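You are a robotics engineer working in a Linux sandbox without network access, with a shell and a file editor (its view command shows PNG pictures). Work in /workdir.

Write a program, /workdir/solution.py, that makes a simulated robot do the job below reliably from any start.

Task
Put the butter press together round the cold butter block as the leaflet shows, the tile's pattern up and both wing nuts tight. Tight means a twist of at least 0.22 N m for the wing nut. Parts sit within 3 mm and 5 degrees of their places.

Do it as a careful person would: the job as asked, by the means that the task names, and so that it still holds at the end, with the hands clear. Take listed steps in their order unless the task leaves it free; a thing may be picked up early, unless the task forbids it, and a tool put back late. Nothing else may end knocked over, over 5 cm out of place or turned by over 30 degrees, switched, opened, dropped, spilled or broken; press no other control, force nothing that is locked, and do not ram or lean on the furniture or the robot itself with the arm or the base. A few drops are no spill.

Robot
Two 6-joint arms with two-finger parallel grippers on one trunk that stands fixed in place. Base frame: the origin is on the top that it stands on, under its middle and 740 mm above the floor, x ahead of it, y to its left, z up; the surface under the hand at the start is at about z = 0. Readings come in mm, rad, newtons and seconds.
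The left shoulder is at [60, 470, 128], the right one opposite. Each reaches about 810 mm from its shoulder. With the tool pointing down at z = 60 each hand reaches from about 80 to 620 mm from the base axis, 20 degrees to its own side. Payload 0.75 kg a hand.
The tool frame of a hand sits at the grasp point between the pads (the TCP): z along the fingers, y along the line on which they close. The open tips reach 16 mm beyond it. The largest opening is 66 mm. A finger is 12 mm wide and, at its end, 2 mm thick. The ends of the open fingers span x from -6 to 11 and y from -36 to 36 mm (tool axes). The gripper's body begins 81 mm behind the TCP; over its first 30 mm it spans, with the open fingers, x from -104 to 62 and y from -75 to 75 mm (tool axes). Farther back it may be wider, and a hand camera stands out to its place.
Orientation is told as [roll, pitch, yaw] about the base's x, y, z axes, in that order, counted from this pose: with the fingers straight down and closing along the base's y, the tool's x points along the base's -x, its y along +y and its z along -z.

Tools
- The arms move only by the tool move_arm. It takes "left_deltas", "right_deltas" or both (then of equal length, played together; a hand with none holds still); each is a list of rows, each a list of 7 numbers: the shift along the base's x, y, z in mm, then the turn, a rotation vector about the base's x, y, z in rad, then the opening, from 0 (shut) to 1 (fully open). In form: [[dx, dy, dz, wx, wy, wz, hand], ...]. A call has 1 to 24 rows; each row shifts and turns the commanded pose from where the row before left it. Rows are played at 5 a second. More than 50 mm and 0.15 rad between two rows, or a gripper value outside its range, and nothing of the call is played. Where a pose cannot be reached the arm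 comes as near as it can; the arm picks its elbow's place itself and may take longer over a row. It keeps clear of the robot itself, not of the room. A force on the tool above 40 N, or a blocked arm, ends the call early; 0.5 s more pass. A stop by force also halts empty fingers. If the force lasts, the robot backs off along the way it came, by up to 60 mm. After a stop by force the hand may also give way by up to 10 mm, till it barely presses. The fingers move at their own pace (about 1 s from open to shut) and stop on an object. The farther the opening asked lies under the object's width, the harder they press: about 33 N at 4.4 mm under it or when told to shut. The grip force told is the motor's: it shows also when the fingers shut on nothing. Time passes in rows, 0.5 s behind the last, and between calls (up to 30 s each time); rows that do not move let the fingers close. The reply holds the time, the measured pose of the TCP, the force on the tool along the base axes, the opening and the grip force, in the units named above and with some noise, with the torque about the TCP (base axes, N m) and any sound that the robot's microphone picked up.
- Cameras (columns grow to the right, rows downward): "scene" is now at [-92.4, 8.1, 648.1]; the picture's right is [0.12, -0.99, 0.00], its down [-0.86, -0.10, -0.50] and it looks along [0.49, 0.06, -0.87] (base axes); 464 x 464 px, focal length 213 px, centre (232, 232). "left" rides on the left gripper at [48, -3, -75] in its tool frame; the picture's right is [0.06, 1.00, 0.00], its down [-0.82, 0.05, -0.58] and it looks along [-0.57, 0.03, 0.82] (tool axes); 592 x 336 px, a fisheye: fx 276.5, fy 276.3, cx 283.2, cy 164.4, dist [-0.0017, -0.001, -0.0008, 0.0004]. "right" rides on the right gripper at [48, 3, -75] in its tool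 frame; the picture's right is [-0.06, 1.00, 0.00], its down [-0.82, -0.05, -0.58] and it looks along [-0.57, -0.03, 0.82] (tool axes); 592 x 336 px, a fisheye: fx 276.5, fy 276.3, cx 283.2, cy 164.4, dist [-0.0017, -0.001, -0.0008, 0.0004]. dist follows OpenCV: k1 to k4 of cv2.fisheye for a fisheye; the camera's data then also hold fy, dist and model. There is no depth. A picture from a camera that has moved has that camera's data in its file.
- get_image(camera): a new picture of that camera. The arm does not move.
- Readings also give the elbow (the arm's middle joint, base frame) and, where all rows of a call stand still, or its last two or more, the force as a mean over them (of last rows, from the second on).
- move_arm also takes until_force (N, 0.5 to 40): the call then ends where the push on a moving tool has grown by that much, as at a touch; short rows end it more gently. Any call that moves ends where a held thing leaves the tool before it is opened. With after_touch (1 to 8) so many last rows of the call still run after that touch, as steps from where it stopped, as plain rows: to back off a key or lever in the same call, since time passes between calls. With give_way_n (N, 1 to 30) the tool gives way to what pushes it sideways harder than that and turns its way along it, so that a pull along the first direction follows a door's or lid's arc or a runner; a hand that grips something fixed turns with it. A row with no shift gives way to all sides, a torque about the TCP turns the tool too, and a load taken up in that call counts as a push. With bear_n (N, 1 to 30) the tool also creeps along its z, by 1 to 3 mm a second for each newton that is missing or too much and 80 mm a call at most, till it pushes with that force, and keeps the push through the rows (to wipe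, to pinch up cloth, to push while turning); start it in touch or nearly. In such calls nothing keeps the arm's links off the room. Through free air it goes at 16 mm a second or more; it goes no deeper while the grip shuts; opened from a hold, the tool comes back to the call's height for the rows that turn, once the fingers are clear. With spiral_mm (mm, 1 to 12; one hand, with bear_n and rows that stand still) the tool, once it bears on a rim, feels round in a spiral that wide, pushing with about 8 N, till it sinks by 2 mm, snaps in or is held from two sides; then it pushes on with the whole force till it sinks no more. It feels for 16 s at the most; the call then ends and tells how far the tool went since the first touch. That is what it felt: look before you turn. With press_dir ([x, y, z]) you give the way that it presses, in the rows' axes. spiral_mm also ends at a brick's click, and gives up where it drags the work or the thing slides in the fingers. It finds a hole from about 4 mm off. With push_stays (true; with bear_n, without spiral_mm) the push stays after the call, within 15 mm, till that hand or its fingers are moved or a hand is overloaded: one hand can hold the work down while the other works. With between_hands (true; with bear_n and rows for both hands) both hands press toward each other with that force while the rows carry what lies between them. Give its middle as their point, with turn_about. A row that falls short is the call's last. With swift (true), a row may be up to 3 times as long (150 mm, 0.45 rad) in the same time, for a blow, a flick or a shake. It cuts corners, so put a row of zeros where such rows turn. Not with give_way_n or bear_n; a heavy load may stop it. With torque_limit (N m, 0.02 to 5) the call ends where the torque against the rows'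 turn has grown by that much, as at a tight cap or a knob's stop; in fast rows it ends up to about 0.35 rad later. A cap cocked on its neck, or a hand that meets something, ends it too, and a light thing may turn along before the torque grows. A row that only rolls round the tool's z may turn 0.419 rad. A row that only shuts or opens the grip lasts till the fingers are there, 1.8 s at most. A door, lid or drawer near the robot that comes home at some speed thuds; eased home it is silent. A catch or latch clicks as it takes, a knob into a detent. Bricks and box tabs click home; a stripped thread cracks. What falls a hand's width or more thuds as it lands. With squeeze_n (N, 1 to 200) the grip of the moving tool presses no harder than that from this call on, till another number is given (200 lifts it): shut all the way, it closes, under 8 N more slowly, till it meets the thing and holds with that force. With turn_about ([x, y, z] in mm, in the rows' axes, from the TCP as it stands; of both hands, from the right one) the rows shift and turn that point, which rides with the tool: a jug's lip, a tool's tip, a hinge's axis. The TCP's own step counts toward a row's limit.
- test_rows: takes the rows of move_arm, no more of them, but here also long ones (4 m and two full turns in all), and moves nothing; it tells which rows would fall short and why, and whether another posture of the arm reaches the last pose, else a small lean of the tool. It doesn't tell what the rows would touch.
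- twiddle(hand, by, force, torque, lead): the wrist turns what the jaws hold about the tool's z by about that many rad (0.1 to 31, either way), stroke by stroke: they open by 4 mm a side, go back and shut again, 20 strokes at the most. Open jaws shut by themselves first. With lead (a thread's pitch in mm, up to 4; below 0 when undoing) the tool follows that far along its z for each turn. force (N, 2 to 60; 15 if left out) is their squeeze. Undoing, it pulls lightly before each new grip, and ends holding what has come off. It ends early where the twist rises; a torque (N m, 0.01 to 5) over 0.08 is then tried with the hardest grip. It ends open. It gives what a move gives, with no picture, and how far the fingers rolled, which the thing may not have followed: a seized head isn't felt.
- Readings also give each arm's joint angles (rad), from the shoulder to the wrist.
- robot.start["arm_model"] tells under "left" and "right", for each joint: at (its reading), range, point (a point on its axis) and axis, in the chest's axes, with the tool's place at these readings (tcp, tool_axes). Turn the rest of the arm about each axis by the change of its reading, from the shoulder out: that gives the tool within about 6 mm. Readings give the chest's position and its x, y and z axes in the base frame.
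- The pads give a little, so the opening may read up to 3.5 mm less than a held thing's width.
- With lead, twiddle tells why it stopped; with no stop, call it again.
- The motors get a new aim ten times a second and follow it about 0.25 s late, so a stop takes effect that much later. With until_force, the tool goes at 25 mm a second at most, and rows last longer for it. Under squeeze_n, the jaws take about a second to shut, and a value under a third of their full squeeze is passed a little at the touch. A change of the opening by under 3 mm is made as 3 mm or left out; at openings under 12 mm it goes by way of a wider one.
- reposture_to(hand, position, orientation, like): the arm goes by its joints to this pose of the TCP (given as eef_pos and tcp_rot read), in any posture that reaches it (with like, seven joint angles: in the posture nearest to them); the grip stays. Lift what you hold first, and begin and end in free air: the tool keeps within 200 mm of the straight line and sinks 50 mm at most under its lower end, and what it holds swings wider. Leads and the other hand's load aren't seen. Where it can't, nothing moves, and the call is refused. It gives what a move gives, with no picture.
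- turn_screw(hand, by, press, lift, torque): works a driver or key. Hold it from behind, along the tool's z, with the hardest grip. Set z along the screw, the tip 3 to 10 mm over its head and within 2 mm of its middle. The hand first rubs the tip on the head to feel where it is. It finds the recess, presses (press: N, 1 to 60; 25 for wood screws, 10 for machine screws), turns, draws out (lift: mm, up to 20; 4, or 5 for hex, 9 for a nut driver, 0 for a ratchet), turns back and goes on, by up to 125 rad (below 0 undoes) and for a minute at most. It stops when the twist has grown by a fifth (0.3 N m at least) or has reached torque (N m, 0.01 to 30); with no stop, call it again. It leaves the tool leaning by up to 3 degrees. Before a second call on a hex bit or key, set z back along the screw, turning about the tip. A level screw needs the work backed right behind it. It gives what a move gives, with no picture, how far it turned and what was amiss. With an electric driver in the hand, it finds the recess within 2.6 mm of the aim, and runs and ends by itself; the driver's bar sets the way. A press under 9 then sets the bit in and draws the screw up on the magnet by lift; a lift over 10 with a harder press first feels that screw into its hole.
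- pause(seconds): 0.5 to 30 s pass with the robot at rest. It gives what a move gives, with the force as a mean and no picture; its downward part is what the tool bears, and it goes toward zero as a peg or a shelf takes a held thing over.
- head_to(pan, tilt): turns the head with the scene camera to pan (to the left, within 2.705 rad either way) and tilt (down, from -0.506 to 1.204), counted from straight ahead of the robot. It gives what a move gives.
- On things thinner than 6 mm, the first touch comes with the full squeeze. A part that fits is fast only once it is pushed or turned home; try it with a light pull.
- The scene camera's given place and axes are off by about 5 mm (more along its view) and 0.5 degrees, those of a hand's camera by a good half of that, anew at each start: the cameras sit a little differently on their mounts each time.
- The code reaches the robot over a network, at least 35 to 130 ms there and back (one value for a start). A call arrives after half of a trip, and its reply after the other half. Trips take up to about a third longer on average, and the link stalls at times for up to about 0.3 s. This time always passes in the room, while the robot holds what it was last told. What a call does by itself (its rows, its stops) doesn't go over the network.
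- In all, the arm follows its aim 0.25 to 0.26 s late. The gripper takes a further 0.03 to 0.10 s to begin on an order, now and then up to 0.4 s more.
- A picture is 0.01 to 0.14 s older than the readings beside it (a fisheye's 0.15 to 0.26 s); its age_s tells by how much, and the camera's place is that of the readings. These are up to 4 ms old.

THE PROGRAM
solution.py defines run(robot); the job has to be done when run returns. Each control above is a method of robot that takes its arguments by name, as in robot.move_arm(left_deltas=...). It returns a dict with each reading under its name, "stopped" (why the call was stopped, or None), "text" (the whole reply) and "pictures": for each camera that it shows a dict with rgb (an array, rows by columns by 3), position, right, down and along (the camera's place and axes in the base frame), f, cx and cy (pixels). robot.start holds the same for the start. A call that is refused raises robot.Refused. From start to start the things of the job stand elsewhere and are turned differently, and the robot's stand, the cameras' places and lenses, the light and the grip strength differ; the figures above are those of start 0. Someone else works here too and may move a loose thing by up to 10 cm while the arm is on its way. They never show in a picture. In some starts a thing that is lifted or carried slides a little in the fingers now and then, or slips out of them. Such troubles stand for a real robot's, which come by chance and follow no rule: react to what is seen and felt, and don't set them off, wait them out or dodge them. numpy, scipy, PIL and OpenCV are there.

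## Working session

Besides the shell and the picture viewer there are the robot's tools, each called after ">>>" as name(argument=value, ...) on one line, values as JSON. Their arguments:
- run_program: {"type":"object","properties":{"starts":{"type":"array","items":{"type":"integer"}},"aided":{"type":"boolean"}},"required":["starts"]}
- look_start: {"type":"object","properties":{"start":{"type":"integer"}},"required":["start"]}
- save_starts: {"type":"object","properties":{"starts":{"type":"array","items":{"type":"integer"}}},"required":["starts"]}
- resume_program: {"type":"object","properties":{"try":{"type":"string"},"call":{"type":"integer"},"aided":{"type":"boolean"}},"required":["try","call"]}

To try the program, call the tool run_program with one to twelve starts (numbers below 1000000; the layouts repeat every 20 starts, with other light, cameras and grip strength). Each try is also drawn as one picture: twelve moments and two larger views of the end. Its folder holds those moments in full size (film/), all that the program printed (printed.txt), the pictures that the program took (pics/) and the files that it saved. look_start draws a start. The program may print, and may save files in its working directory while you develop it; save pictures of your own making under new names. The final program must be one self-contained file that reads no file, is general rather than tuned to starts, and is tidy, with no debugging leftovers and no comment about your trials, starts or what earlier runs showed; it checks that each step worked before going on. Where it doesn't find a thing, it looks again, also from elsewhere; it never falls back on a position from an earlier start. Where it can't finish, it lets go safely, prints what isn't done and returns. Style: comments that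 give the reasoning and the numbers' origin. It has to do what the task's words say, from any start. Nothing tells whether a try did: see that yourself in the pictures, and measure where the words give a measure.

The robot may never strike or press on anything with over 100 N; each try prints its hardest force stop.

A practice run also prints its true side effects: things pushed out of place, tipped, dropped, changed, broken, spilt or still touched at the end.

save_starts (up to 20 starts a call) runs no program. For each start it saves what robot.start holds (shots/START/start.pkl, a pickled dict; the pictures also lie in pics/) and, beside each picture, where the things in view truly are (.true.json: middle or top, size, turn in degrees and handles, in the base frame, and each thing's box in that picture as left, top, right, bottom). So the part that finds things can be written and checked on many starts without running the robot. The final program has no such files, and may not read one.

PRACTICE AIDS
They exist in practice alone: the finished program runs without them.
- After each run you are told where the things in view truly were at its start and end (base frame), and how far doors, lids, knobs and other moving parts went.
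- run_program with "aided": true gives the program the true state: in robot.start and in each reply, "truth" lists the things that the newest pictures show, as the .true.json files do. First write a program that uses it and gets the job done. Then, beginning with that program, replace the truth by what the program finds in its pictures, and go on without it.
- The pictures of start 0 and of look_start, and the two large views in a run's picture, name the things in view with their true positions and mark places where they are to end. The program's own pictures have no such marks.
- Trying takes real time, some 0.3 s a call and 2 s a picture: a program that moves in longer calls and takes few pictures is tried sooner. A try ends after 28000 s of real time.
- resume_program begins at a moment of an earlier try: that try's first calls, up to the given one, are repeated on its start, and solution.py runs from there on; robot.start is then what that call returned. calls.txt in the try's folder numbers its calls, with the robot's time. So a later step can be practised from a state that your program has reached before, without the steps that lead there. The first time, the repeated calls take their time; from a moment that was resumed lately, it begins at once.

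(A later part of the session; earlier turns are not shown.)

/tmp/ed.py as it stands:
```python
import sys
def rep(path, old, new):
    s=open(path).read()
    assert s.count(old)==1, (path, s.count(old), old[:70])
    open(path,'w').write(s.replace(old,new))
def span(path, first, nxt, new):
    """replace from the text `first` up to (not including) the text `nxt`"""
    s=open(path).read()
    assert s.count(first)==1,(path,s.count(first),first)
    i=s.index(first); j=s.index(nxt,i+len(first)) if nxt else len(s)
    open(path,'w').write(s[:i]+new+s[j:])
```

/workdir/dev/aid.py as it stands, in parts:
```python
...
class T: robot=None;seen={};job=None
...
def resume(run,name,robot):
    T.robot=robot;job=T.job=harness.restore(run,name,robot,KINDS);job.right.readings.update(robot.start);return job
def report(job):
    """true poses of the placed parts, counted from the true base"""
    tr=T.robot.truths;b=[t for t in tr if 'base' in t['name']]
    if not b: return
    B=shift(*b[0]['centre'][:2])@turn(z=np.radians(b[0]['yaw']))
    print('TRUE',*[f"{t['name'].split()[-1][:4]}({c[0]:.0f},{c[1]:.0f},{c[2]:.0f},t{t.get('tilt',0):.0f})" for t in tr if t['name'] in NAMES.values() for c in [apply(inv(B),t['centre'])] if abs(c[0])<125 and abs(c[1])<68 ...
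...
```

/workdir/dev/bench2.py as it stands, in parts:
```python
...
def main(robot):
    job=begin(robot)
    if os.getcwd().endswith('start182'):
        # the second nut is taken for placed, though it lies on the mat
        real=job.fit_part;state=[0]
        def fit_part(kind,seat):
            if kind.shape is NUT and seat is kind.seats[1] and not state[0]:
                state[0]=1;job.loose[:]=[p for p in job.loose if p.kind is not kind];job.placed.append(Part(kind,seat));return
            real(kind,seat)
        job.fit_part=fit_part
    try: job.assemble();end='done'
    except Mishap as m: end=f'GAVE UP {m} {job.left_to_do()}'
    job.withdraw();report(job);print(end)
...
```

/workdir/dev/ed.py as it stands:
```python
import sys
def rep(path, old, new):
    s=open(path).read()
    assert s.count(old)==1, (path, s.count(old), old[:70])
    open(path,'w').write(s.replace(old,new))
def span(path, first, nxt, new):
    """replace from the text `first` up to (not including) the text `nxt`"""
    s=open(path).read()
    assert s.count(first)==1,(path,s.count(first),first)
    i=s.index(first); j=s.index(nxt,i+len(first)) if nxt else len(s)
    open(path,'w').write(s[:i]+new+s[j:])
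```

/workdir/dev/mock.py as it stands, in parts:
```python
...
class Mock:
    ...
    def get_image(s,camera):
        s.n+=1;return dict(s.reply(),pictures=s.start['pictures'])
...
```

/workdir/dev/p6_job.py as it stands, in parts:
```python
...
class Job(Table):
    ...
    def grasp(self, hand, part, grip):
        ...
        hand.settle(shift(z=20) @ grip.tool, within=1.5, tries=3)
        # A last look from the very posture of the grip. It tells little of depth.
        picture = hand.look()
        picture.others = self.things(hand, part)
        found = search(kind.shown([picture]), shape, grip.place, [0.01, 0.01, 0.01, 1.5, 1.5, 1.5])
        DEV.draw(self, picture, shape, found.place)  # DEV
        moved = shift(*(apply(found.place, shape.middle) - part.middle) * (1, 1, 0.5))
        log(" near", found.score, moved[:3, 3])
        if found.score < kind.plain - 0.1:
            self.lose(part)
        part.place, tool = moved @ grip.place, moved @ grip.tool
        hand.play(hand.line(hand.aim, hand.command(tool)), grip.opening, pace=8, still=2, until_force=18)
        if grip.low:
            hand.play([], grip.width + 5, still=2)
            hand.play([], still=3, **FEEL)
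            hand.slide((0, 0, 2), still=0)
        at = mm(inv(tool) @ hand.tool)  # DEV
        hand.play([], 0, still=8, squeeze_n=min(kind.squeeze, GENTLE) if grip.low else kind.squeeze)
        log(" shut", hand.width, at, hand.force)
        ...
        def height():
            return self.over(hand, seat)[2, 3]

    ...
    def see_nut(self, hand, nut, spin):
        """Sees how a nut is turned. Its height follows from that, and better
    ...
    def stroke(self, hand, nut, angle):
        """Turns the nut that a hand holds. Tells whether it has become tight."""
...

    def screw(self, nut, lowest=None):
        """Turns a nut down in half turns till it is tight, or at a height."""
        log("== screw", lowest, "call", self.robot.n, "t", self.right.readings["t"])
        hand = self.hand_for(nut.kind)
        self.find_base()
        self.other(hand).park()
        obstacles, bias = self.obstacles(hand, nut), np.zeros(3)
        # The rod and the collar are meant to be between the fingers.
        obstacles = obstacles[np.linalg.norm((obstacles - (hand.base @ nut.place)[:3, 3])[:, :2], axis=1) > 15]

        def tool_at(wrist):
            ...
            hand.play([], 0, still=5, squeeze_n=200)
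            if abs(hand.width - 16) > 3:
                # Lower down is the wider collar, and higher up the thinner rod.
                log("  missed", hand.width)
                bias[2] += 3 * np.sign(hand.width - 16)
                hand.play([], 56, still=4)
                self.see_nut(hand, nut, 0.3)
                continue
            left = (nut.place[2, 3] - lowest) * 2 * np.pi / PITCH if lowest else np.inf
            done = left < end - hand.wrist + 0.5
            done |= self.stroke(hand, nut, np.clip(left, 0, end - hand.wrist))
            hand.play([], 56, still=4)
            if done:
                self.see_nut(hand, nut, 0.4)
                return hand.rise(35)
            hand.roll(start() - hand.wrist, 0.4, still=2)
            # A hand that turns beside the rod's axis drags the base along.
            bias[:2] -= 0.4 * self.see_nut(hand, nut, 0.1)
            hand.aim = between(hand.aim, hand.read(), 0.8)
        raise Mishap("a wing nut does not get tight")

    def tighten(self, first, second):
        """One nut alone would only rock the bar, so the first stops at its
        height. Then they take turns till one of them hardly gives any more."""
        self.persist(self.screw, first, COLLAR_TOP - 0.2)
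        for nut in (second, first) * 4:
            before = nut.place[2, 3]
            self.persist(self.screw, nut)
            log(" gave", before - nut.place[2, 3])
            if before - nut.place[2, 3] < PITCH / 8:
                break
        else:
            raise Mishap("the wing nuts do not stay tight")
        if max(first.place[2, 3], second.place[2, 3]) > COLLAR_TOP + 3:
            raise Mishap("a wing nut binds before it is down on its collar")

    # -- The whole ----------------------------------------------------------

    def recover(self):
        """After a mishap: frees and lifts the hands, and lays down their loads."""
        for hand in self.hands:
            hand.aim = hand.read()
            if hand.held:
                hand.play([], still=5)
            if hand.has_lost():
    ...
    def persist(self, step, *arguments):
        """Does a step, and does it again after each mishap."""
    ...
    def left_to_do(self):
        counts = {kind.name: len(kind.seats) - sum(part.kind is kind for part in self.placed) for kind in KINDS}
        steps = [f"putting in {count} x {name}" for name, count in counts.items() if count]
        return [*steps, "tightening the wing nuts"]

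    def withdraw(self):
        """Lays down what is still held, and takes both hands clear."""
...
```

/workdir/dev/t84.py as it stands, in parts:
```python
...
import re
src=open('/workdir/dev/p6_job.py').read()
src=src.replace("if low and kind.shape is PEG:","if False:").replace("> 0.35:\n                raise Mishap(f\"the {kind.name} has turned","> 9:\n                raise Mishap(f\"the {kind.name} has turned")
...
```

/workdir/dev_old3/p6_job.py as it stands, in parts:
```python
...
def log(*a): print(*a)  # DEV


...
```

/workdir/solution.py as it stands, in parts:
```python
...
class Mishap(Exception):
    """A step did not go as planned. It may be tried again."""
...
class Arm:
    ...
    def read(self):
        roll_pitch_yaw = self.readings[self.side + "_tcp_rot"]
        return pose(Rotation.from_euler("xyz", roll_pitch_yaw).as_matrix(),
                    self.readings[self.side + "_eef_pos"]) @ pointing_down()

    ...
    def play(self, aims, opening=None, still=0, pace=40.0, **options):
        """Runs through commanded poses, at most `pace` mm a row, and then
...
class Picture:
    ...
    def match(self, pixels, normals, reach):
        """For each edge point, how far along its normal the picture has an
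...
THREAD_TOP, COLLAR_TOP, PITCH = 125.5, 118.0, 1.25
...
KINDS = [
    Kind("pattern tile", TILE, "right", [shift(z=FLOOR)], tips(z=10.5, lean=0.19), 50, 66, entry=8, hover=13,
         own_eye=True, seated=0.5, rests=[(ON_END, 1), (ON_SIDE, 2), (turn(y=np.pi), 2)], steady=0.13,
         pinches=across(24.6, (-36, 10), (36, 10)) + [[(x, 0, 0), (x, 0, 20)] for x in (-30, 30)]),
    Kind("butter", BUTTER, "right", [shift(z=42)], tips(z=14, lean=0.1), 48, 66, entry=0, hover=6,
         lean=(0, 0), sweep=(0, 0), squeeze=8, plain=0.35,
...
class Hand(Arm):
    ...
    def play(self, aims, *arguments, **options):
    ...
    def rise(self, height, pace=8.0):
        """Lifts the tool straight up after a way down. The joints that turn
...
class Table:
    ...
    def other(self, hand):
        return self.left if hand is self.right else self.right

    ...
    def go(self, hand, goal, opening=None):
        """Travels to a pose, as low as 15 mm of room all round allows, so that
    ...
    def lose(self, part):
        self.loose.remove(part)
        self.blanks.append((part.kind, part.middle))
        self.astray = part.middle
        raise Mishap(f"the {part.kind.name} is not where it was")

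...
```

View /workdir/v/a.png

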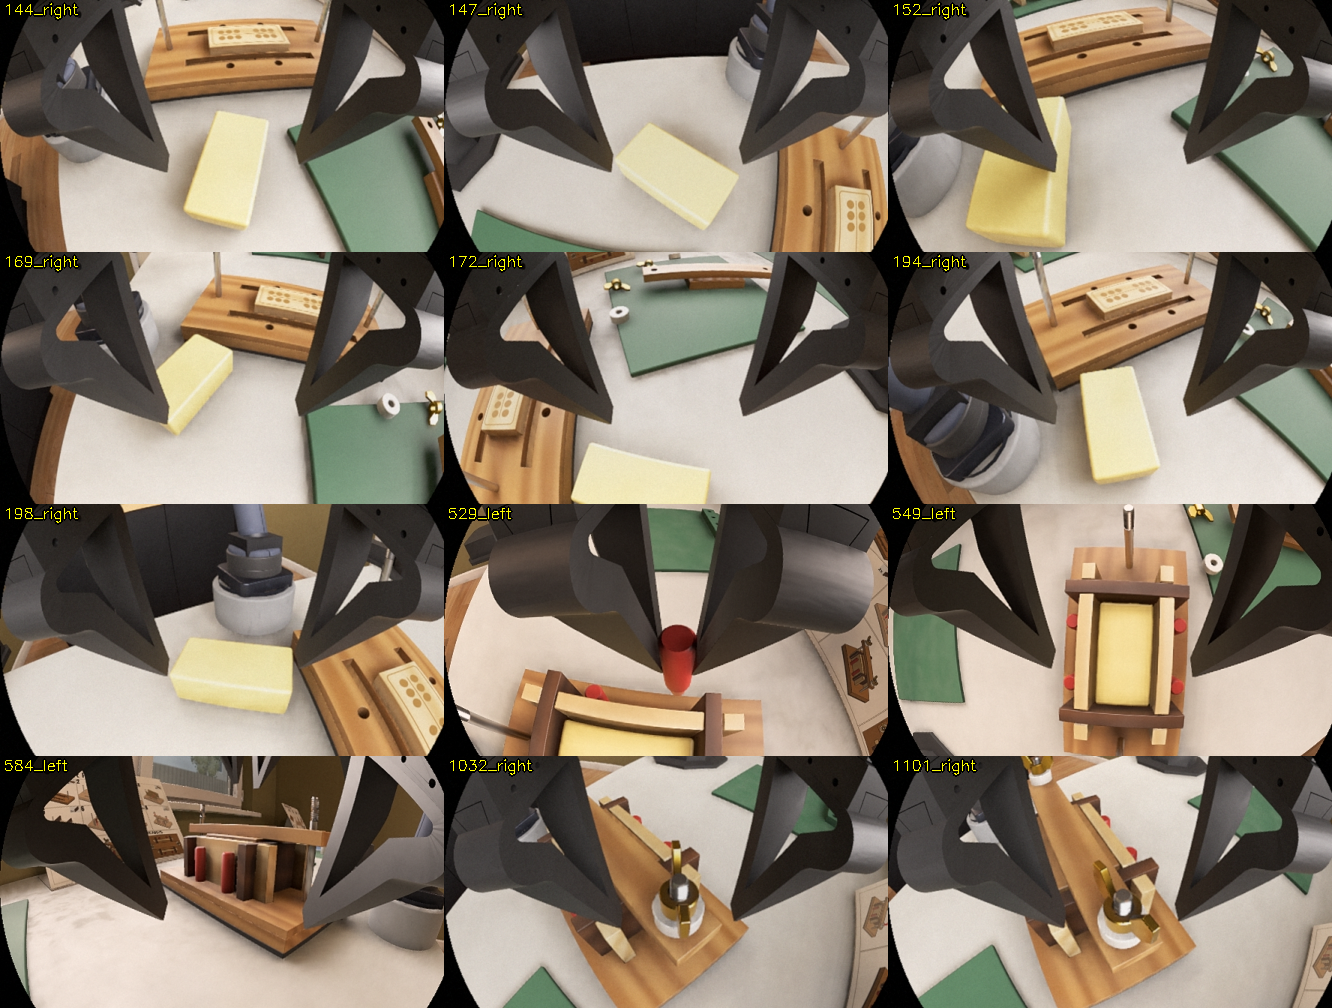

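```bash
cd /workdir; cat > dev/t85.py <<'E'
import glob,re,numpy as np,collections
st=collections.defaultdict(list)
for f in sorted(glob.glob('/workdir/runs/0[45]*/out.txt')):
    if int(f.split('/')[-2][:3])<44: continue
    kind=None;L=open(f).read().splitlines();seen=None
    for i,l in enumerate(L):
        if l.startswith('=='): kind=l[3:].split('[')[0].strip()
        if l.startswith(' seen'): seen=float(l.split()[1])
        m=re.match(r' near ([\d.]+) \[(.*)\]',l)
        if m and seen:
            nxt=L[i+1] if i+1<len(L) else ''
            ok=nxt.startswith(' shut') and not L[i+2].startswith('Trouble')
            st[kind].append((float(m[1]),seen,ok,f.split('/')[-2],np.abs(np.array(m[2].split(),float)).max(),nxt[:40]))
for k,v in st.items():
    g=np.array([x[:2] for x in v if x[2]])
    print(k,len(g),'near',np.percentile(g[:,0],[0,2,10,50]).round(2),'ratio',np.percentile(g[:,0]/g[:,1],[0,2,10,50]).round(2))
    print('    lost:',*[f'{x[0]}/{x[1]}' for x in v if not x[2] and x[5].startswith('Trouble')])
    for x in v:
        if not x[2] and not x[5].startswith('Trouble'): print('    bad',x)
print(sorted((x[0],x[1],x[3]) for x in st['butter'] if x[2])[:8])
E
python3 dev/t85.py | cut -c1-250; cat > dev/bench4.py <<'E'
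import sys,os; sys.path.insert(0,'/workdir/dev')
from aid import *
def show(robot,tag): print(tag,[t for t in robot.truths if 'block' in t['name']][:1])
def main(robot):
    T.robot=robot
    robot.get_image(camera='right');robot.get_image(camera='scene');show(robot,'butter')
def run(robot): harness.go(robot,main)
E
cp dev/bench4.py solution.py; sed -n 128,185p runs/056_start214/calls.txt | grep get_image | tr '\n' ' '
```

```text
pattern tile 52 near [0.66 0.77 0.84 0.9 ] ratio [0.93 1.08 1.11 1.19]
    lost: 0.12/0.73 0.31/0.59 0.2/0.67 0.06/0.6
    bad (0.91, 0.77, False, '045_start149', np.float64(0.39), ' shut 0.0 [-3.1  1.  -1.2 -1.1 -1.2  0.7')
    bad (0.94, 0.8, False, '045_start149', np.float64(1.48), ' shut 0.0 [-1.1 -0.9 -2.8  0.2  0.6  2.3')
butter 50 near [0.63 0.64 0.74 0.86] ratio [0.95 1.08 1.12 1.27]
    lost:
    bad (0.32, 0.65, False, '053_start194', np.float64(4.6), ' shut 0.0 [-4.8 -0.5 -2.6  0.1 -0.1  0.7')
long board 103 near [0.66 0.73 0.83 0.93] ratio [0.82 0.96 1.04 1.16]
    lost:
end board 97 near [0.74 0.75 0.77 0.81] ratio [0.92 0.93 0.96 1.07]
    lost:
    bad (0.54, 0.55, False, '045_start141', np.float64(0.79), ' shut 0.0 [ 3.1 -4.1 -1.5 -0.7 -1.2 -2. ')
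    bad (0.65, 0.7, False, '045_start145', np.float64(4.18), ' shut 0.0 [-4.7 -0.1 -7.2  0.2 -0.3 -0. ')
peg 214 near [0.49 0.73 0.77 0.8 ] ratio [0.78 0.99 1.04 1.09]
    lost: 0.28/0.5
plunger bar 47 near [0.71 0.82 0.84 0.88] ratio [1.03 1.05 1.09 1.18]
    lost: 0.08/0.79
collar 83 near [0.65 0.67 0.69 0.82] ratio [0.87 0.9  0.93 1.01]
    lost: 0.07/0.83 0.16/0.51
wing nut 187 near [0.55 0.57 0.6  0.66] ratio [0.78 0.83 0.89 1.  ]
    lost:
    bad (0.71, 0.72, False, '045_start140', np.float64(1.51), '  ! 1222 stopped in row 1 (right hand): ')
    bad (0.69, 0.64, False, '050_start176', np.float64(1.19), '  ! 654 stopped in row 5 (right hand): t')
    bad (0.7, 0.67, False, '050_start209', np.float64(0.59), ' shut 17.9 [ 1.5 -4.9  3.7 -1.6  0.9 -7.')
    bad (0.6, 0.63, False, '053_start194', np.float64(0.77), '  ! 869 stopped in row 6 (right hand): t')
    bad (0.63, 0.61, False, '053_start196', np.float64(1.64), '  ! 737 stopped in row 5 (right hand): t')
    bad (0.59, 0.64, False, '053_start199', np.float64(0.91), ' shut 30.7 [-1.7  6.  -3.7  1.6 -1.   1.')
[(0.63, 0.66, '053_start187'), (0.64, 0.58, '044_start103'), (0.72, 0.54, '050_start211'), (0.73, 0.63, '053_start194'), (0.73, 0.66, '044_start120'), (0.74, 0.68, '044_start122'), (0.75, 0.58, '045_start146'), (0.76, 0.67, '045_start150')]
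135 275.9 s get_image 139 284.3 s get_image 141 287.2 s get_image 143 292.2 s get_image 151 314.9 s get_image 153 318.4 s get_image 155 321.8 s get_image 157 325.3 s get_image 159 329.8 s get_image 161 332.4 s get_image 163 338.4 s get_image 166 345.9 s get_image 170 354.5 s get_image 173 361.5 s get_image 176 369.0 s get_image 180 379.4 s get_image 
```

>>> resume_program(try="056_start214", call=176, aided=true)

```text
start 214: the program ran to its end; ended at 369 s after 2 calls; force stops 0; side effects: none; picture: runs/057_start214/film.png
truly, at the start (base frame, mm): butter press base middle [324.0, 63.0, 68.0], turned -174.0 degrees; pattern tile middle [152.0, -296.0, 15.0], turned -148.0 degrees; cold butter block middle [134.0, -124.0, 17.0], turned -129.0 degrees; long side board middle [270.0, 442.0, 40.0], turned -97.0 degrees; short end board middle [397.0, 459.0, 36.0], turned -97.0 degrees; spacer collar middle [475.0, -288.0, 11.0], turned 149.0 degrees; long side board middle [328.0, 435.0, 40.0], turned -97.0 degrees; short end board middle [394.0, 332.0, 36.0], turned -97.0 degrees; spacer collar middle [303.0, -123.0, 14.0], turned -84.0 degrees; red peg middle [477.0, 481.0, 39.0], turned 83.0 degrees; red peg middle [472.0, 446.0, 39.0], turned 83.0 degrees; red peg middle [468.0, 410.0, 39.0], turned 83.0 degrees; red peg middle [464.0, 374.0, 39.0], turned 83.0 degrees; plunger bar middle [339.0, -295.0, 23.0], turned 74.0 degrees; wing nut middle [439.0, -211.0, 17.0], turned -119.0 degrees; wing nut middle [384.0, -136.0, 17.0], turned -98.0 degrees
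truly, at the end (base frame, mm): butter press base middle [225.0, 18.0, 68.0], turned 162.0 degrees; pattern tile middle [224.0, 17.0, 32.0], turned 162.0 degrees; cold butter block middle [94.0, -75.0, 16.0], turned -128.0 degrees; long side board middle [270.0, 442.0, 40.0], turned -97.0 degrees; short end board middle [397.0, 459.0, 36.0], turned -97.0 degrees; spacer collar middle [475.0, -288.0, 11.0], turned 149.0 degrees; long side board middle [328.0, 435.0, 40.0], turned -97.0 degrees; short end board middle [394.0, 332.0, 36.0], turned -97.0 degrees; spacer collar middle [303.0, -123.0, 14.0], turned -84.0 degrees; red peg middle [477.0, 481.0, 39.0], turned 83.0 degrees; red peg middle [472.0, 446.0, 39.0], turned 83.0 degrees; red peg middle [468.0, 410.0, 39.0], turned 83.0 degrees; red peg middle [464.0, 374.0, 39.0], turned 83.0 degrees; plunger bar middle [339.0, -295.0, 23.0], turned 74.0 degrees; wing nut middle [437.0, -214.0, 17.0], turned -119.0 degrees; wing nut middle [384.0, -139.0, 17.0], turned -98.0 degrees
1s real, cpu 1, mem 100 0 troubles | butter [{'name': 'cold butter block', 'centre': [94.0, -75.0, 16.0], 'size': [92.0, 48.0, 34.0], 'yaw': -128.0, 'tilt': 0, 'foot_top_z': [-1.0, 33.0]}]
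```

```bash
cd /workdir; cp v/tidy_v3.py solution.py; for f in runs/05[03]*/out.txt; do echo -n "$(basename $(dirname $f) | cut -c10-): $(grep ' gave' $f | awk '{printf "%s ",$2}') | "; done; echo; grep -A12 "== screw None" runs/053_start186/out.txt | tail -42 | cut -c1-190
```

```text
152: 8.38 0.03  | 153: 8.13 0.51 0.01  | 154: 8.19 0.4 0.04  | 157: 8.44 0.03  | 163: 8.33 0.18 0.07  | 175: 8.14 0.44 0.01  | 176: 8.21 0.6 0.1  | 201: 8.18 0.45 0.09  | 203:  | 204: 8.35 0.07  | 209: 8.41 0.6 -0.0  | 211: 8.38 0.04  | 180: 8.31 0.13  | 181: 8.16 0.13  | 182:  | 183: 8.36 0.08  | 185: 8.25 0.08  | 186: 8.42 0.1  | 187: 8.45 0.6 -0.05  | 188: 8.32 0.12  | 194: 8.22 0.1  | 196: 8.17 0.6 0.06  | 198: 8.64 0.05  | 199: 8.43 0.28 -0.0  | 
== screw None call 872 t 1713.5
 end 2.0 [2.52 2.06 1.71 1.47 1.34 1.32 1.41 1.61 1.92 2.34]
  nut 0.69 [-5.8  1.   0.3  2.1] 7.5 T[7,1,-1|z138 y-106 t0]
  resettle [-5.  54.6 -6.8 -0.2  6.1 13.6]
 stroke 2.22 2.2 16.7 [ 0.  -2.9 -3. ] 0.11 False
  nut 0.61 [ 9.9  1.6 -1.1  2.1] 7.06 T[7,2,-0|z137 y128 t0]
 stroke 3.18 3.16 16.7 [-2.7 -5.6 -3.8] 0.12 False
  nut 0.61 [-6.7 -1.2  1.1  3.2] 6.43 T[7,1,0|z137 y-53 t0]
 stroke 3.15 3.13 16.7 [ 0.4 -1.7  0.8] 0.14 False
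  nut 0.61 [15.4  0.6 -0.2  2.8] 5.81 T[7,1,0|z136 y128 t0]
 stroke 3.18 3.17 16.7 [ -4.8 -11.7  -3.7] 0.12 False
  nut 0.63 [29.7 -0.6  1.1  2.1] 5.18 T[7,2,-1|z136 y-53 t0]
 stroke 3.19 3.17 16.7 [-3.7 -9.2 -3.2] 0.1 False
--
== screw None call 983 t 1940.8
 end 2.6 [  2.03   1.42   0.91   0.52   0.24   0.06   0.     0.05   0.2  104.53]
  nut 0.65 [7.1 0.5 1.2 0.2] -0.2 T[6,2,-0|z130 y37 t0]
  resettle [-17.8  12.    1.9  -4.   -3.2  -4.3]
  ! 993 stopped in row 12 (right hand): the torque grew by the amount asked; the commanded pose is 3.21
 stroke 1.8 0.97 16.0 [-0.3  2.  -3.2] -0.08 True
   1.00:0.43/16.0 1.04:0.77/16.3
  nut 0.67 [537.2   0.    0.4   0.9] -0.41 T[6,2,0|z130 y9 t0]
 gave 0.1
TRUE tile(0,-0,32,t0) bloc(0,-0,59,t0) boar(-1,34,54,t0) boar(55,-1,58,t0) coll(-100,-1,111,t0) boar(-1,-35,54,t0) boar(-57,-1,58,t0) coll(99,0,112,t0) peg(27,47,43,t0) peg(-29,47,43,t0) peg
done
```

```bash
cd /workdir; for r in 050_start163 044_start131; do echo $r; awk '/== screw None/{c++} c>=1' runs/$r/out.txt | grep -v resettle | head -75 | cut -c1-95 | awk '{printf "%s;", $0} NR%3==0{print ""}' | sed 's/  */ /g' | cut -c1-260; echo; done
```

```text
050_start163
== screw None call 865 t 1737.5; nut 0.81 [7.7 1.3 0.5 1. ] 7.5 T[5,5,-2|z138 y66 t0]; stroke 1.66 1.66 16.8 [ 0.7 -1.9 0.5] 0.11 False;
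 nut 0.62 [-7.3 0.3 -0.4 2.1] 7.17 T[6,5,-1|z138 y-28 t0]; stroke 3.14 3.14 16.8 [2. 1.7 3.5] 0.12 False; nut 0.59 [17.6 0.1 0.1 2.1] 6.55 T[6,5,-1|z137 y153 t0];
 stroke 3.16 3.16 16.8 [1.6 0. 7.1] 0.14 False; nut 0.58 [23.2 0.2 0.1 3. ] 5.92 T[6,5,1|z136 y-28 t0]; stroke 3.16 3.16 16.8 [3.7 4.7 8. ] 0.11 False;
 nut 0.58 [9.6 0.2 0.1 2.6] 5.3 T[6,5,-0|z136 y152 t0]; stroke 3.16 3.17 16.8 [-2.1 -5.8 -0.3] 0.12 False; nut 0.59 [3.7 0.1 0. 2.7] 4.67 T[6,5,0|z135 y-29 t0];
 stroke 3.14 3.13 16.8 [ 1.5 -1.7 4.9] 0.13 False; nut 0.61 [21.5 -0.5 -0.2 3. ] 4.05 T[6,5,1|z134 y152 t0]; stroke 3.17 3.17 16.8 [-1.1 -4.8 0.7] 0.12 False;
 nut 0.6 [-6.6 -0.3 -0.1 3.2] 3.42 T[6,4,0|z134 y-29 t0]; stroke 3.14 3.14 16.8 [ 0.9 -0.9 3.1] 0.05 False; nut 0.58 [20.9 0.3 -0.1 2. ] 2.79 T[6,5,-0|z133 y152 t0];
 stroke 3.15 3.15 16.8 [ 0.5 -2.1 4.7] 0.09 False; nut 0.62 [-1.1 0.2 0.1 2.7] 2.17 T[6,5,-0|z133 y-28 t0]; stroke 3.15 3.15 16.8 [-1. -4.7 -0.7] 0.13 False;
 nut 0.59 [39.2 -0. 0.1 2.5] 1.55 T[6,5,-0|z132 y153 t0]; stroke 3.18 3.19 16.8 [ 0.3 -3.4 4.4] 0.08 False; nut 0.63 [-0.1 -0.1 -0.2 2.3] 0.92 T[6,5,-0|z131 y-29 t0];
 stroke 3.13 3.13 16.8 [0.3 1.2 2.7] 0.07 False; nut 0.58 [23.5 -0.2 -0.1 2.6] 0.3 T[6,5,-0|z131 y152 t0]; stroke 3.16 3.15 16.8 [ 0.5 -0.1 1.1] 0.11 False;
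 nut 0.61 [49. 0. 0.1 2.7] -0.33 T[6,4,0|z130 y-25 t0]; ! 984 stopped in row 6 (right hand): the torque grew by the amount asked; the commanded pose ; stroke 3.2 2.94 16.1 [-1.2 -0.4 0.4] -0.01 True;
 2.96:0.43/16.1 3.01:0.41/16.6 3.06:0.62/17.0 3.11:0.47/17.0 3.16:0.56/17.2 3.21:0.51/17.2 3.; nut 0.68 [674.8 0.4 0.6 1.5] -0.96 T[5,4,-2|z130 y-173 t0]; gave 8.33;
== screw None call 995 t 1990.2; nut 0.64 [ 1.6 -0.4 2.2 -0.5] -0.2 T[6,5,-2|z130 y-171 t0]; ! 1003 stopped in row 7 (right hand): the torque grew by the amount asked; the commanded pose;
 stroke 0.9 0.44 16.1 [-0.1 6.7 3.2] -0.16 True; 0.47:0.05/15.9 0.52:0.15/15.9 0.57:0.28/16.1 0.63:0.10/16.1 0.68:0.11/16.1 0.72:0.14/16.3 0.; nut 0.67 [692.2 0.7 -0.3 0.6] -0.42 T[6,5,-1|z130 y165 t0];
 stroke 0.46 0.46 15.9 [ 1.2 -1.6 -0.6] 0.12 False; nut 0.62 [291.2 0. 0.3 1.1] -0.38 T[7,5,-1|z130 y156 t0]; ! 1036 stopped in row 6 (right hand): the torque grew by the amount asked; the commanded pose;
 stroke 3.43 0.43 15.9 [0.2 4.5 3.1] -0.14 True; 0.46:0.33/15.9 0.51:0.13/15.9 0.56:0.19/15.9 0.60:0.33/16.1 0.65:0.39/16.3 0.71:0.13/16.3 0.; nut 0.66 [668.6 0. -1. 0.5] -0.52 T[6,6,-2|z130 y137 t0];
 gave 0.18;== screw None call 1053 t 2078.1; nut 0.71 [ 2.5 -2. -0.2 -0.4] -0.83 T[5,4,-2|z130 y-173 t0];
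 ! 1063 stopped in row 7 (right hand): the torque grew by the amount asked; the commanded pose; stroke 0.82 0.5 15.9 [0.5 1.8 0.7] -0.07 True; 0.53:0.23/15.9 0.57:0.44/16.1 0.62:0.54/16.3 0.67:0.57/16.1 0.72:0.70/16.8 0.77:0.50/16.8 0.;
 nut 0.63 [-2082.8 -0. 0.8 0.6] -1.03 T[6,5,-1|z130 y-171 t0]; ! 1084 stopped in row 9 (right hand): the torque grew by the amount asked; the commanded pose; stroke 0.85 0.83 15.9 [ 0.6 -0.6 0.3] -0.09 True;
 0.86:0.41/15.9 0.90:0.65/16.3 0.96:0.66/17.0 1.00:0.66/17.5 1.05:0.70/18.2; nut 0.59 [661. -0.4 -0.2 0.1] -1.03 T[6,4,-1|z130 y166 t0]; stroke 0.46 0.46 15.9 [ 1.8 2.3 -0.2] 0.2 False;
 nut 0.59 [445.4 -0. 0.3 0.7] -0.99 T[6,4,-1|z130 y166 t0]; ! 1108 stopped in row 5 (right hand): the torque grew by the amount asked; the commanded pose; stroke 0.45 0.43 15.9 [-0.5 2.5 1.1] -0.11 True;
 0.45:0.34/16.1 0.50:0.32/16.1 0.56:0.24/16.6 0.61:0.30/16.8 0.65:0.50/16.8; nut 0.6 [643.4 -0. 0.4 1.2] -1.03 T[6,4,-0|z130 y166 t0]; stroke 0.45 0.44 15.9 [-0.1 -1.3 2.7] 0.27 False;
 nut 0.6 [443.9 -0.2 -0.1 1.2] -0.99 T[6,4,-0|z130 y166 t0]; stroke 0.44 0.43 15.9 [3.3 4.2 7. ] 0.28 False; nut 0.59 [-2709.3 0.7 0.3 -0. ] -0.99 T[5,4,-2|z130 y166 t0];
 stroke 0.44 0.43 15.9 [2.5 3.7 3.2] 0.22 False; nut 0.62 [430. -0.4 -0.2 0.7] -0.99 T[5,4,-1|z130 y166 t0]; stroke 0.45 0.44 15.9 [-0.1 -0.9 1.7] 0.27 False;
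 nut 0.6 [439. -0.3 -0.1 1.1] -0.99 T[6,4,-0|z130 y166 t0]; stroke 0.44 0.43 15.9 [0.6 1.8 0.6] 0.25 False; nut 0.62 [433.4 -0.2 -0. 0.9] -0.99 T[6,4,-1|z130 y166 t0];
 stroke 0.44 0.44 15.9 [2.5 4.7 7.8] 0.22 False; nut 0.61 [438. 0.2 0. 0.8] -0.99 T[6,4,0|z129 y166 t0]; stroke 0.44 0.43 15.9 [ 0.8 -1. 0.6] 0.24 False;

044_start131
== screw None call 901 t 1679.7; nut 0.67 [6.3 0.7 0.6 1. ] 7.5 T[3,0,-0|z138 y46 t0]; stroke 1.35 1.35 16.8 [ 2.5 4.9 -0.1] 0.16 False;
 nut 0.66 [49.2 0.2 0.4 -0.3] 7.23 T[3,1,-2|z138 y-29 t0]; stroke 3.2 3.2 17.1 [ 0. -4.7 -3. ] 0.08 False; nut 0.65 [617.7 -0.7 0.5 0.4] 6.61 T[4,0,-1|z137 y-177 t0];
 stroke 0.61 0.61 16.9 [-2. -6.2 -0.2] 0.14 False; nut 0.66 [-2.9 -0.1 -1.5 0.2] 6.61 T[4,2,-1|z137 y149 t0]; stroke 3.14 3.15 16.9 [-0.2 -4. -1.7] 0.1 False;
 nut 0.68 [54. -0.5 -1.5 0.4] 5.98 T[3,1,-0|z136 y-29 t0]; stroke 3.19 3.19 17.1 [-0.6 -3.8 -3. ] 0.13 False; nut 0.68 [54.2 -0.1 -0.2 0.6] 5.36 T[3,1,-1|z136 y151 t0];
 stroke 3.18 3.19 17.1 [ 0.8 -2. -2. ] 0.1 False; nut 0.72 [884.5 0.6 -0.3 1. ] 4.73 T[4,1,-0|z135 y20 t0]; stroke 0.88 0.88 16.8 [-1.1 -2.6 -1. ] 0.13 False;
 nut 0.67 [317.1 -0.7 -0.1 0.1] 4.73 T[3,1,-1|z135 y-13 t0]; stroke 0.32 0.32 16.8 [ 3.7 6.4 -0.6] 0.11 False; nut 0.65 [643.3 0.5 0. 0.7] 4.73 T[4,1,-0|z135 y6 t0];
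 stroke 0.65 0.64 16.8 [-1.2 -5.3 -3.4] 0.11 False; nut 0.66 [510.7 -0. -0.2 0.2] 4.73 T[3,0,-1|z135 y-2 t0]; stroke 0.51 0.51 16.8 [-2.8 -6.9 -5.2] 0.15 False;
 nut 0.66 [502.4 -0.5 -0.1 -0.9] 4.73 T[3,0,-2|z135 y-2 t0]; stroke 0.5 0.49 16.8 [-2.6 -7.8 -4.6] 0.13 False; nut 0.66 [493.1 0.9 -0.6 0.4] 4.74 T[3,0,-1|z135 y-2 t0];
 stroke 0.51 0.5 16.8 [2.6 4.3 0.5] 0.1 False; nut 0.73 [ 8.7 -0.3 -0.2 -0. ] 4.73 T[3,0,-1|z135 y-30 t0]; stroke 3.16 3.17 17.1 [-1.5 -5.7 -4.6] 0.1 False;
 nut 0.64 [-2566.6 -0.3 0. 0.8] 4.11 T[3,0,-1|z135 y-179 t0]; stroke 0.56 0.55 16.9 [-2.6 -6.4 -0.7] 0.1 False; nut 0.73 [ 2.6 -0.1 -0.1 0.7] 4.11 T[3,0,-1|z135 y150 t0];
 stroke 3.16 3.17 16.9 [-0.6 -1.9 -1.2] 0.13 False; nut 0.66 [79.8 -0. 0. 0.4] 3.48 T[3,0,-1|z134 y-28 t0]; stroke 3.2 3.21 17.1 [-1.1 -3. -2.8] 0.11 False;
 nut 0.66 [52.7 0.1 0.2 0.6] 2.86 T[3,0,-0|z133 y151 t0]; stroke 3.19 3.2 17.1 [ 1.8 -1.7 -0.9] 0.1 False; nut 0.66 [531.3 -0.5 -0. -0.5] 2.23 T[3,0,-2|z133 y-1 t0];
 stroke 0.52 0.52 16.9 [-3.7 -5.8 -0.4] 0.14 False; nut 0.66 [-0.1 0.5 -0.1 0.4] 2.23 T[3,0,-1|z133 y-31 t0]; stroke 3.16 3.16 17.1 [-2.3 -4.3 2.1] 0.15 False;
 nut 0.64 [30.1 -0. -0.2 0.9] 1.61 T[3,0,-0|z132 y150 t0]; stroke 3.17 3.17 17.1 [-3.8 -7.9 0. ] 0.09 False; nut 0.65 [-6. -0. 0.2 0.7] 0.98 T[3,0,-0|z131 y-31 t0];
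 stroke 3.14 3.14 17.1 [-2. -2.2 1.1] 0.09 False; nut 0.63 [66.6 -0. -0.2 0.9] 0.36 T[4,1,-1|z131 y152 t0]; stroke 3.21 3.22 16.9 [-5.5 -8.9 0.4] 0.07 False;
 nut 0.65 [46.2 -0.2 -0.1 0.7] -0.27 T[3,1,-0|z130 y-30 t0]; stroke 3.17 3.17 15.9 [-3.3 -7.5 0. ] 0.22 False; nut 0.63 [-2708.4 -0.3 -0.4 1. ] -0.89 T[4,1,-1|z130 y174 t0];
 stroke 0.43 0.42 15.7 [-3. -7.3 -3.3] 0.25 False; nut 0.64 [430. 0.4 -0.8 0.5] -0.89 T[4,1,-1|z130 y174 t0]; stroke 0.44 0.43 15.7 [-2.6 -7. -3.5] 0.22 False;
 nut 0.63 [429.6 -0.8 -0.5 0.5] -0.89 T[4,1,-1|z130 y174 t0]; stroke 0.44 0.43 15.7 [ 0.5 -1.4 -2. ] 0.28 False; nut 0.66 [451.3 0.1 -1.5 0.9] -0.89 T[3,-0,-1|z130 y176 t0];
Trouble: a wing nut does not get tight.;== screw None call 1125 t 2097.7; nut 0.63 [-17.4 1.5 -0.8 2.2] -0.8 T[2,-0,0|z130 y176 t0];
 ! 1136 stopped in row 5 (right hand): the torque grew by the amount asked; the commanded pose; stroke 0.46 0.45 15.7 [-3.4 -5.6 0. ] 0.0 True; 0.48:0.38/15.8 0.52:0.73/16.3;
 nut 0.69 [523.3 -0.3 -0.6 1.9] -0.91 T[3,1,-0|z130 y176 t0]; gave 8.3;== screw None call 1143 t 2125.7;
 nut 0.73 [-20. -0.4 1.1 2.3] -0.2 T[3,1,2|z130 y16 t0]; stroke 0.43 0.43 16.8 [1.7 3.9 1.6] 0.13 False; nut 0.67 [93.4 1.5 1.3 0.4] -0.29 T[5,2,0|z130 y-5 t0];
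 ! 1160 stopped in row 8 (right hand): the torque grew by the amount asked; the commanded pose; stroke 3.23 0.53 15.9 [-0.7 -1.2 1.9] -0.06 True; 0.55:0.42/15.9 0.60:0.40/16.1 0.65:0.36/16.4 0.70:0.40/16.6 0.75:0.48/16.8 0.80:0.54/16.9 0.;
 nut 0.65 [724.1 0.3 -0.6 0.4] -0.48 T[4,2,0|z130 y-25 t0]; gave 0.14;TRUE tile(-0,1,32,t0) bloc(0,0,59,t0) boar(-0,34,54,t0) boar(55,0,58,t0) boar(-1,-34,54,t0) boa;
done;
```

```bash
cd /workdir/dev; cat > e77.py <<'E'
from ed import *
rep('p6_job.py','''        if found.score < kind.plain - 0.1:
            self.lose(part)
''','''        # From so near, a part that is still there scores over 0.5. One that has
        # been moved scores up to 0.3, and a finger might come down on it.
        if found.score < 0.45:
            self.lose(part)
''')
rep('p6_job.py','''    def screw(self, nut, lowest=None):
        """Turns a nut down in half turns till it is tight, or at a height."""
''','''    def screw(self, nut, lowest):
        """Turns a nut down in half turns till it is tight, or at a height.
        Tells whether it is tight."""
''')
rep('p6_job.py','''            left = (nut.place[2, 3] - lowest) * 2 * np.pi / PITCH if lowest else np.inf
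            done = left < end - hand.wrist + 0.5
            done |= self.stroke(hand, nut, np.clip(left, 0, end - hand.wrist))
            hand.play([], 56, still=4)
            if done:
                self.see_nut(hand, nut, 0.4)
                return hand.rise(35)
''','''            left = (nut.place[2, 3] - lowest) * 2 * np.pi / PITCH
            is_last = left < end - hand.wrist + 0.5
            tight = self.stroke(hand, nut, np.clip(left, 0, end - hand.wrist))
            hand.play([], 56, still=4)
            if tight or is_last:
                self.see_nut(hand, nut, 0.4)
                hand.rise(35)
                return tight
''')
span('p6_job.py','''        """One nut alone would only rock the bar''','''    # -- The whole''','''        """One nut alone would only rock the bar, so the first stops at its
        height, and then neither gets more than a turn ahead of the other. They
        take turns till both are tight and one of them hardly gives any more."""
        other_tight = self.persist(self.screw, first, COLLAR_TOP - 0.2)
        for nut in (second, first) * 6:
            before = nut.place[2, 3]
            tight = self.persist(self.screw, nut, min(first.place[2, 3], second.place[2, 3]) - PITCH)
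            log(" gave", before - nut.place[2, 3], tight)
            if tight and other_tight and before - nut.place[2, 3] < PITCH / 8:
                break
            other_tight = tight
        else:
            raise Mishap("the wing nuts do not stay tight")
        if max(abs(nut.place[2, 3] - COLLAR_TOP) for nut in (first, second)) > 3:
            raise Mishap("a wing nut has got tight more than 3 mm off its height")

''')
E
python3 e77.py; python3 mock.py 040_start73 survey | tail -3
cat > bench3.py <<'E'
import sys,os; sys.path.insert(0,'/workdir/dev')
from aid import *
def main(robot):
    job=resume('053_start183','14',robot);kind=KINDS[-1]
    real=Job.screw
    # as if the bar lay 2.3 mm lower than thought
    Job.screw=lambda self,nut,lowest: real(self,nut,lowest+2.3*(lowest==COLLAR_TOP-0.2))
    try: job.persist(job.fit_part,kind,kind.seats[1]);job.tighten(*job.placed[-2:]);end='done'
    except Mishap as m: end=f'GAVE UP {m} {job.left_to_do()}'
    job.withdraw();report(job);print(end)
def run(robot): harness.go(robot,main)
E
cp bench3.py ../solution.py
```

```text
  nut 0.9 [0. 0. 0. 0.] -0.23 None
 gave 0.03 True
done 1330.1000000001247 797
```

>>> resume_program(try="053_start183", call=687, aided=true)

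```text
start 183: the program ran to its end; ended at 2053 s after 374 calls; force stops 0; side effects: none; picture: runs/058_start183/film.png
truly, at the start (base frame, mm): butter press base middle [319.0, 80.0, 68.0], turned 65.0 degrees; pattern tile middle [216.0, -287.0, 16.0], turned -123.0 degrees; cold butter block middle [102.0, -129.0, 17.0], turned -4.0 degrees; long side board middle [268.0, 455.0, 40.0], turned -97.0 degrees; short end board middle [395.0, 471.0, 36.0], turned -97.0 degrees; spacer collar middle [422.0, -275.0, 14.0], turned 1.0 degrees; long side board middle [325.0, 448.0, 40.0], turned -97.0 degrees; short end board middle [390.0, 344.0, 36.0], turned -97.0 degrees; spacer collar middle [425.0, -234.0, 14.0], turned 180.0 degrees; red peg middle [474.0, 493.0, 39.0], turned 83.0 degrees; red peg middle [470.0, 457.0, 39.0], turned 83.0 degrees; red peg middle [465.0, 421.0, 39.0], turned 83.0 degrees; red peg middle [460.0, 385.0, 39.0], turned 83.0 degrees; plunger bar middle [370.0, -222.0, 23.0], turned -90.0 degrees; wing nut middle [514.0, -278.0, 10.0], turned -76.0 degrees; wing nut middle [512.0, -187.0, 17.0], turned 116.0 degrees
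truly, at the end (base frame, mm): butter press base middle [204.0, 24.0, 68.0], turned 163.0 degrees; pattern tile middle [203.0, 23.0, 32.0], turned 163.0 degrees; cold butter block middle [204.0, 24.0, 59.0], turned 163.0 degrees; long side board middle [194.0, -9.0, 54.0], turned 163.0 degrees; short end board middle [151.0, 40.0, 58.0], turned 73.0 degrees; spacer collar middle [109.0, 53.0, 112.0], turned 51.0 degrees; long side board middle [214.0, 56.0, 54.0], turned 163.0 degrees; short end board middle [258.0, 7.0, 58.0], turned -108.0 degrees; spacer collar middle [299.0, -6.0, 111.0], turned -152.0 degrees; red peg middle [245.0, 61.0, 43.0], turned 150.0 degrees; red peg middle [217.0, -30.0, 43.0], turned 15.0 degrees; red peg middle [164.0, -14.0, 43.0], turned 39.0 degrees; red peg middle [191.0, 77.0, 43.0], turned 174.0 degrees; plunger bar middle [204.0, 23.0, 90.0], turned -17.0 degrees; wing nut middle [108.0, 53.0, 130.0], turned 101.0 degrees; wing nut middle [300.0, -6.0, 130.0], turned 168.0 degrees
971s real, cpu 22, mem 185 0 troubles | done
```

```bash
cd /workdir; grep -E "== screw|gave|TRUE" runs/058_start183/out.txt | cut -c1-330; rm -rf dev_old12; cp -r dev dev_old12; cd dev; python3 build.py /workdir/solution.py; cp ../solution.py ../v/tidy_v4.py; cd ..; diff v/tidy_v3.py v/tidy_v4.py; python3 -m pyflakes solution.py 2>&1 | head; grep -n -i -E "\b(start [0-9]|run [0-9]|trial|earlier|practice)\b" solution.py
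```

```text
== screw 120.1 call 73 t 1474.6
== screw 118.85 call 140 t 1600.5
 gave 6.65 False
== screw 117.6 call 238 t 1785.5
 gave 2.49 False
== screw 116.37 call 280 t 1876.1
 gave 2.39 True
== screw 115.21 call 346 t 2005.6
 gave 0.12 True
TRUE tile(1,1,32,t0) bloc(0,0,59,t0) boar(-0,34,54,t0) boar(55,0,58,t0) coll(99,0,112,t0) boar(-0,-34,54,t0) boar(-57,0,58,t0) coll(-100,1,111,t0) peg(-28,-47,43,t0) peg(-28,48,43,t0) peg(27,48,43,t0) peg(28,-47,43,t0) bar(-0,1,90,t0) nut(100,0,130,t0) nut(-101,1,130,t0)
never called run
2107 lines; over 125 columns: 0
1607c1607,1609
<         if found.score < kind.plain - 0.1:
---
>         # From so near, a part that is still there scores over 0.5. One that has
>         # been moved scores up to 0.3, and a finger might come down on it.
>         if found.score < 0.45:
1965,1966c1967,1969
<     def screw(self, nut, lowest=None):
<         """Turns a nut down in half turns till it is tight, or at a height."""
---
>     def screw(self, nut, lowest):
>         """Turns a nut down in half turns till it is tight, or at a height.
>         Tells whether it is tight."""
2008,2010c2011,2013
<             left = (nut.place[2, 3] - lowest) * 2 * np.pi / PITCH if lowest else np.inf
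<             done = left < end - hand.wrist + 0.5
<             done |= self.stroke(hand, nut, np.clip(left, 0, end - hand.wrist))
---
>             left = (nut.place[2, 3] - lowest) * 2 * np.pi / PITCH
>             is_last = left < end - hand.wrist + 0.5
>             tight = self.stroke(hand, nut, np.clip(left, 0, end - hand.wrist))
2012c2015
<             if done:
---
>             if tight or is_last:
2014c2017,2018
<                 return hand.rise(35)
---
>                 hand.rise(35)
>                 return tight
2023,2025c2027,2030
<         height. Then they take turns till one of them hardly gives any more."""
<         self.persist(self.screw, first, COLLAR_TOP - 0.2)
<         for nut in (second, first) * 4:
---
>         height, and then neither gets more than a turn ahead of the other. They
>         take turns till both are tight and one of them hardly gives any more."""
>         other_tight = self.persist(self.screw, first, COLLAR_TOP - 0.2)
>         for nut in (second, first) * 6:
2027,2028c2032,2033
<             self.persist(self.screw, nut)
<             if before - nut.place[2, 3] < PITCH / 8:
---
>             tight = self.persist(self.screw, nut, min(first.place[2, 3], second.place[2, 3]) - PITCH)
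>             if tight and other_tight and before - nut.place[2, 3] < PITCH / 8:
2029a2035
>             other_tight = tight
2032,2033c2038,2039
<         if max(first.place[2, 3], second.place[2, 3]) > COLLAR_TOP + 3:
<             raise Mishap("a wing nut binds before it is down on its collar")
---
>         if max(abs(nut.place[2, 3] - COLLAR_TOP) for nut in (first, second)) > 3:
>             raise Mishap("a wing nut has got tight more than 3 mm off its height")
python3.13: No module named pyflakes
```

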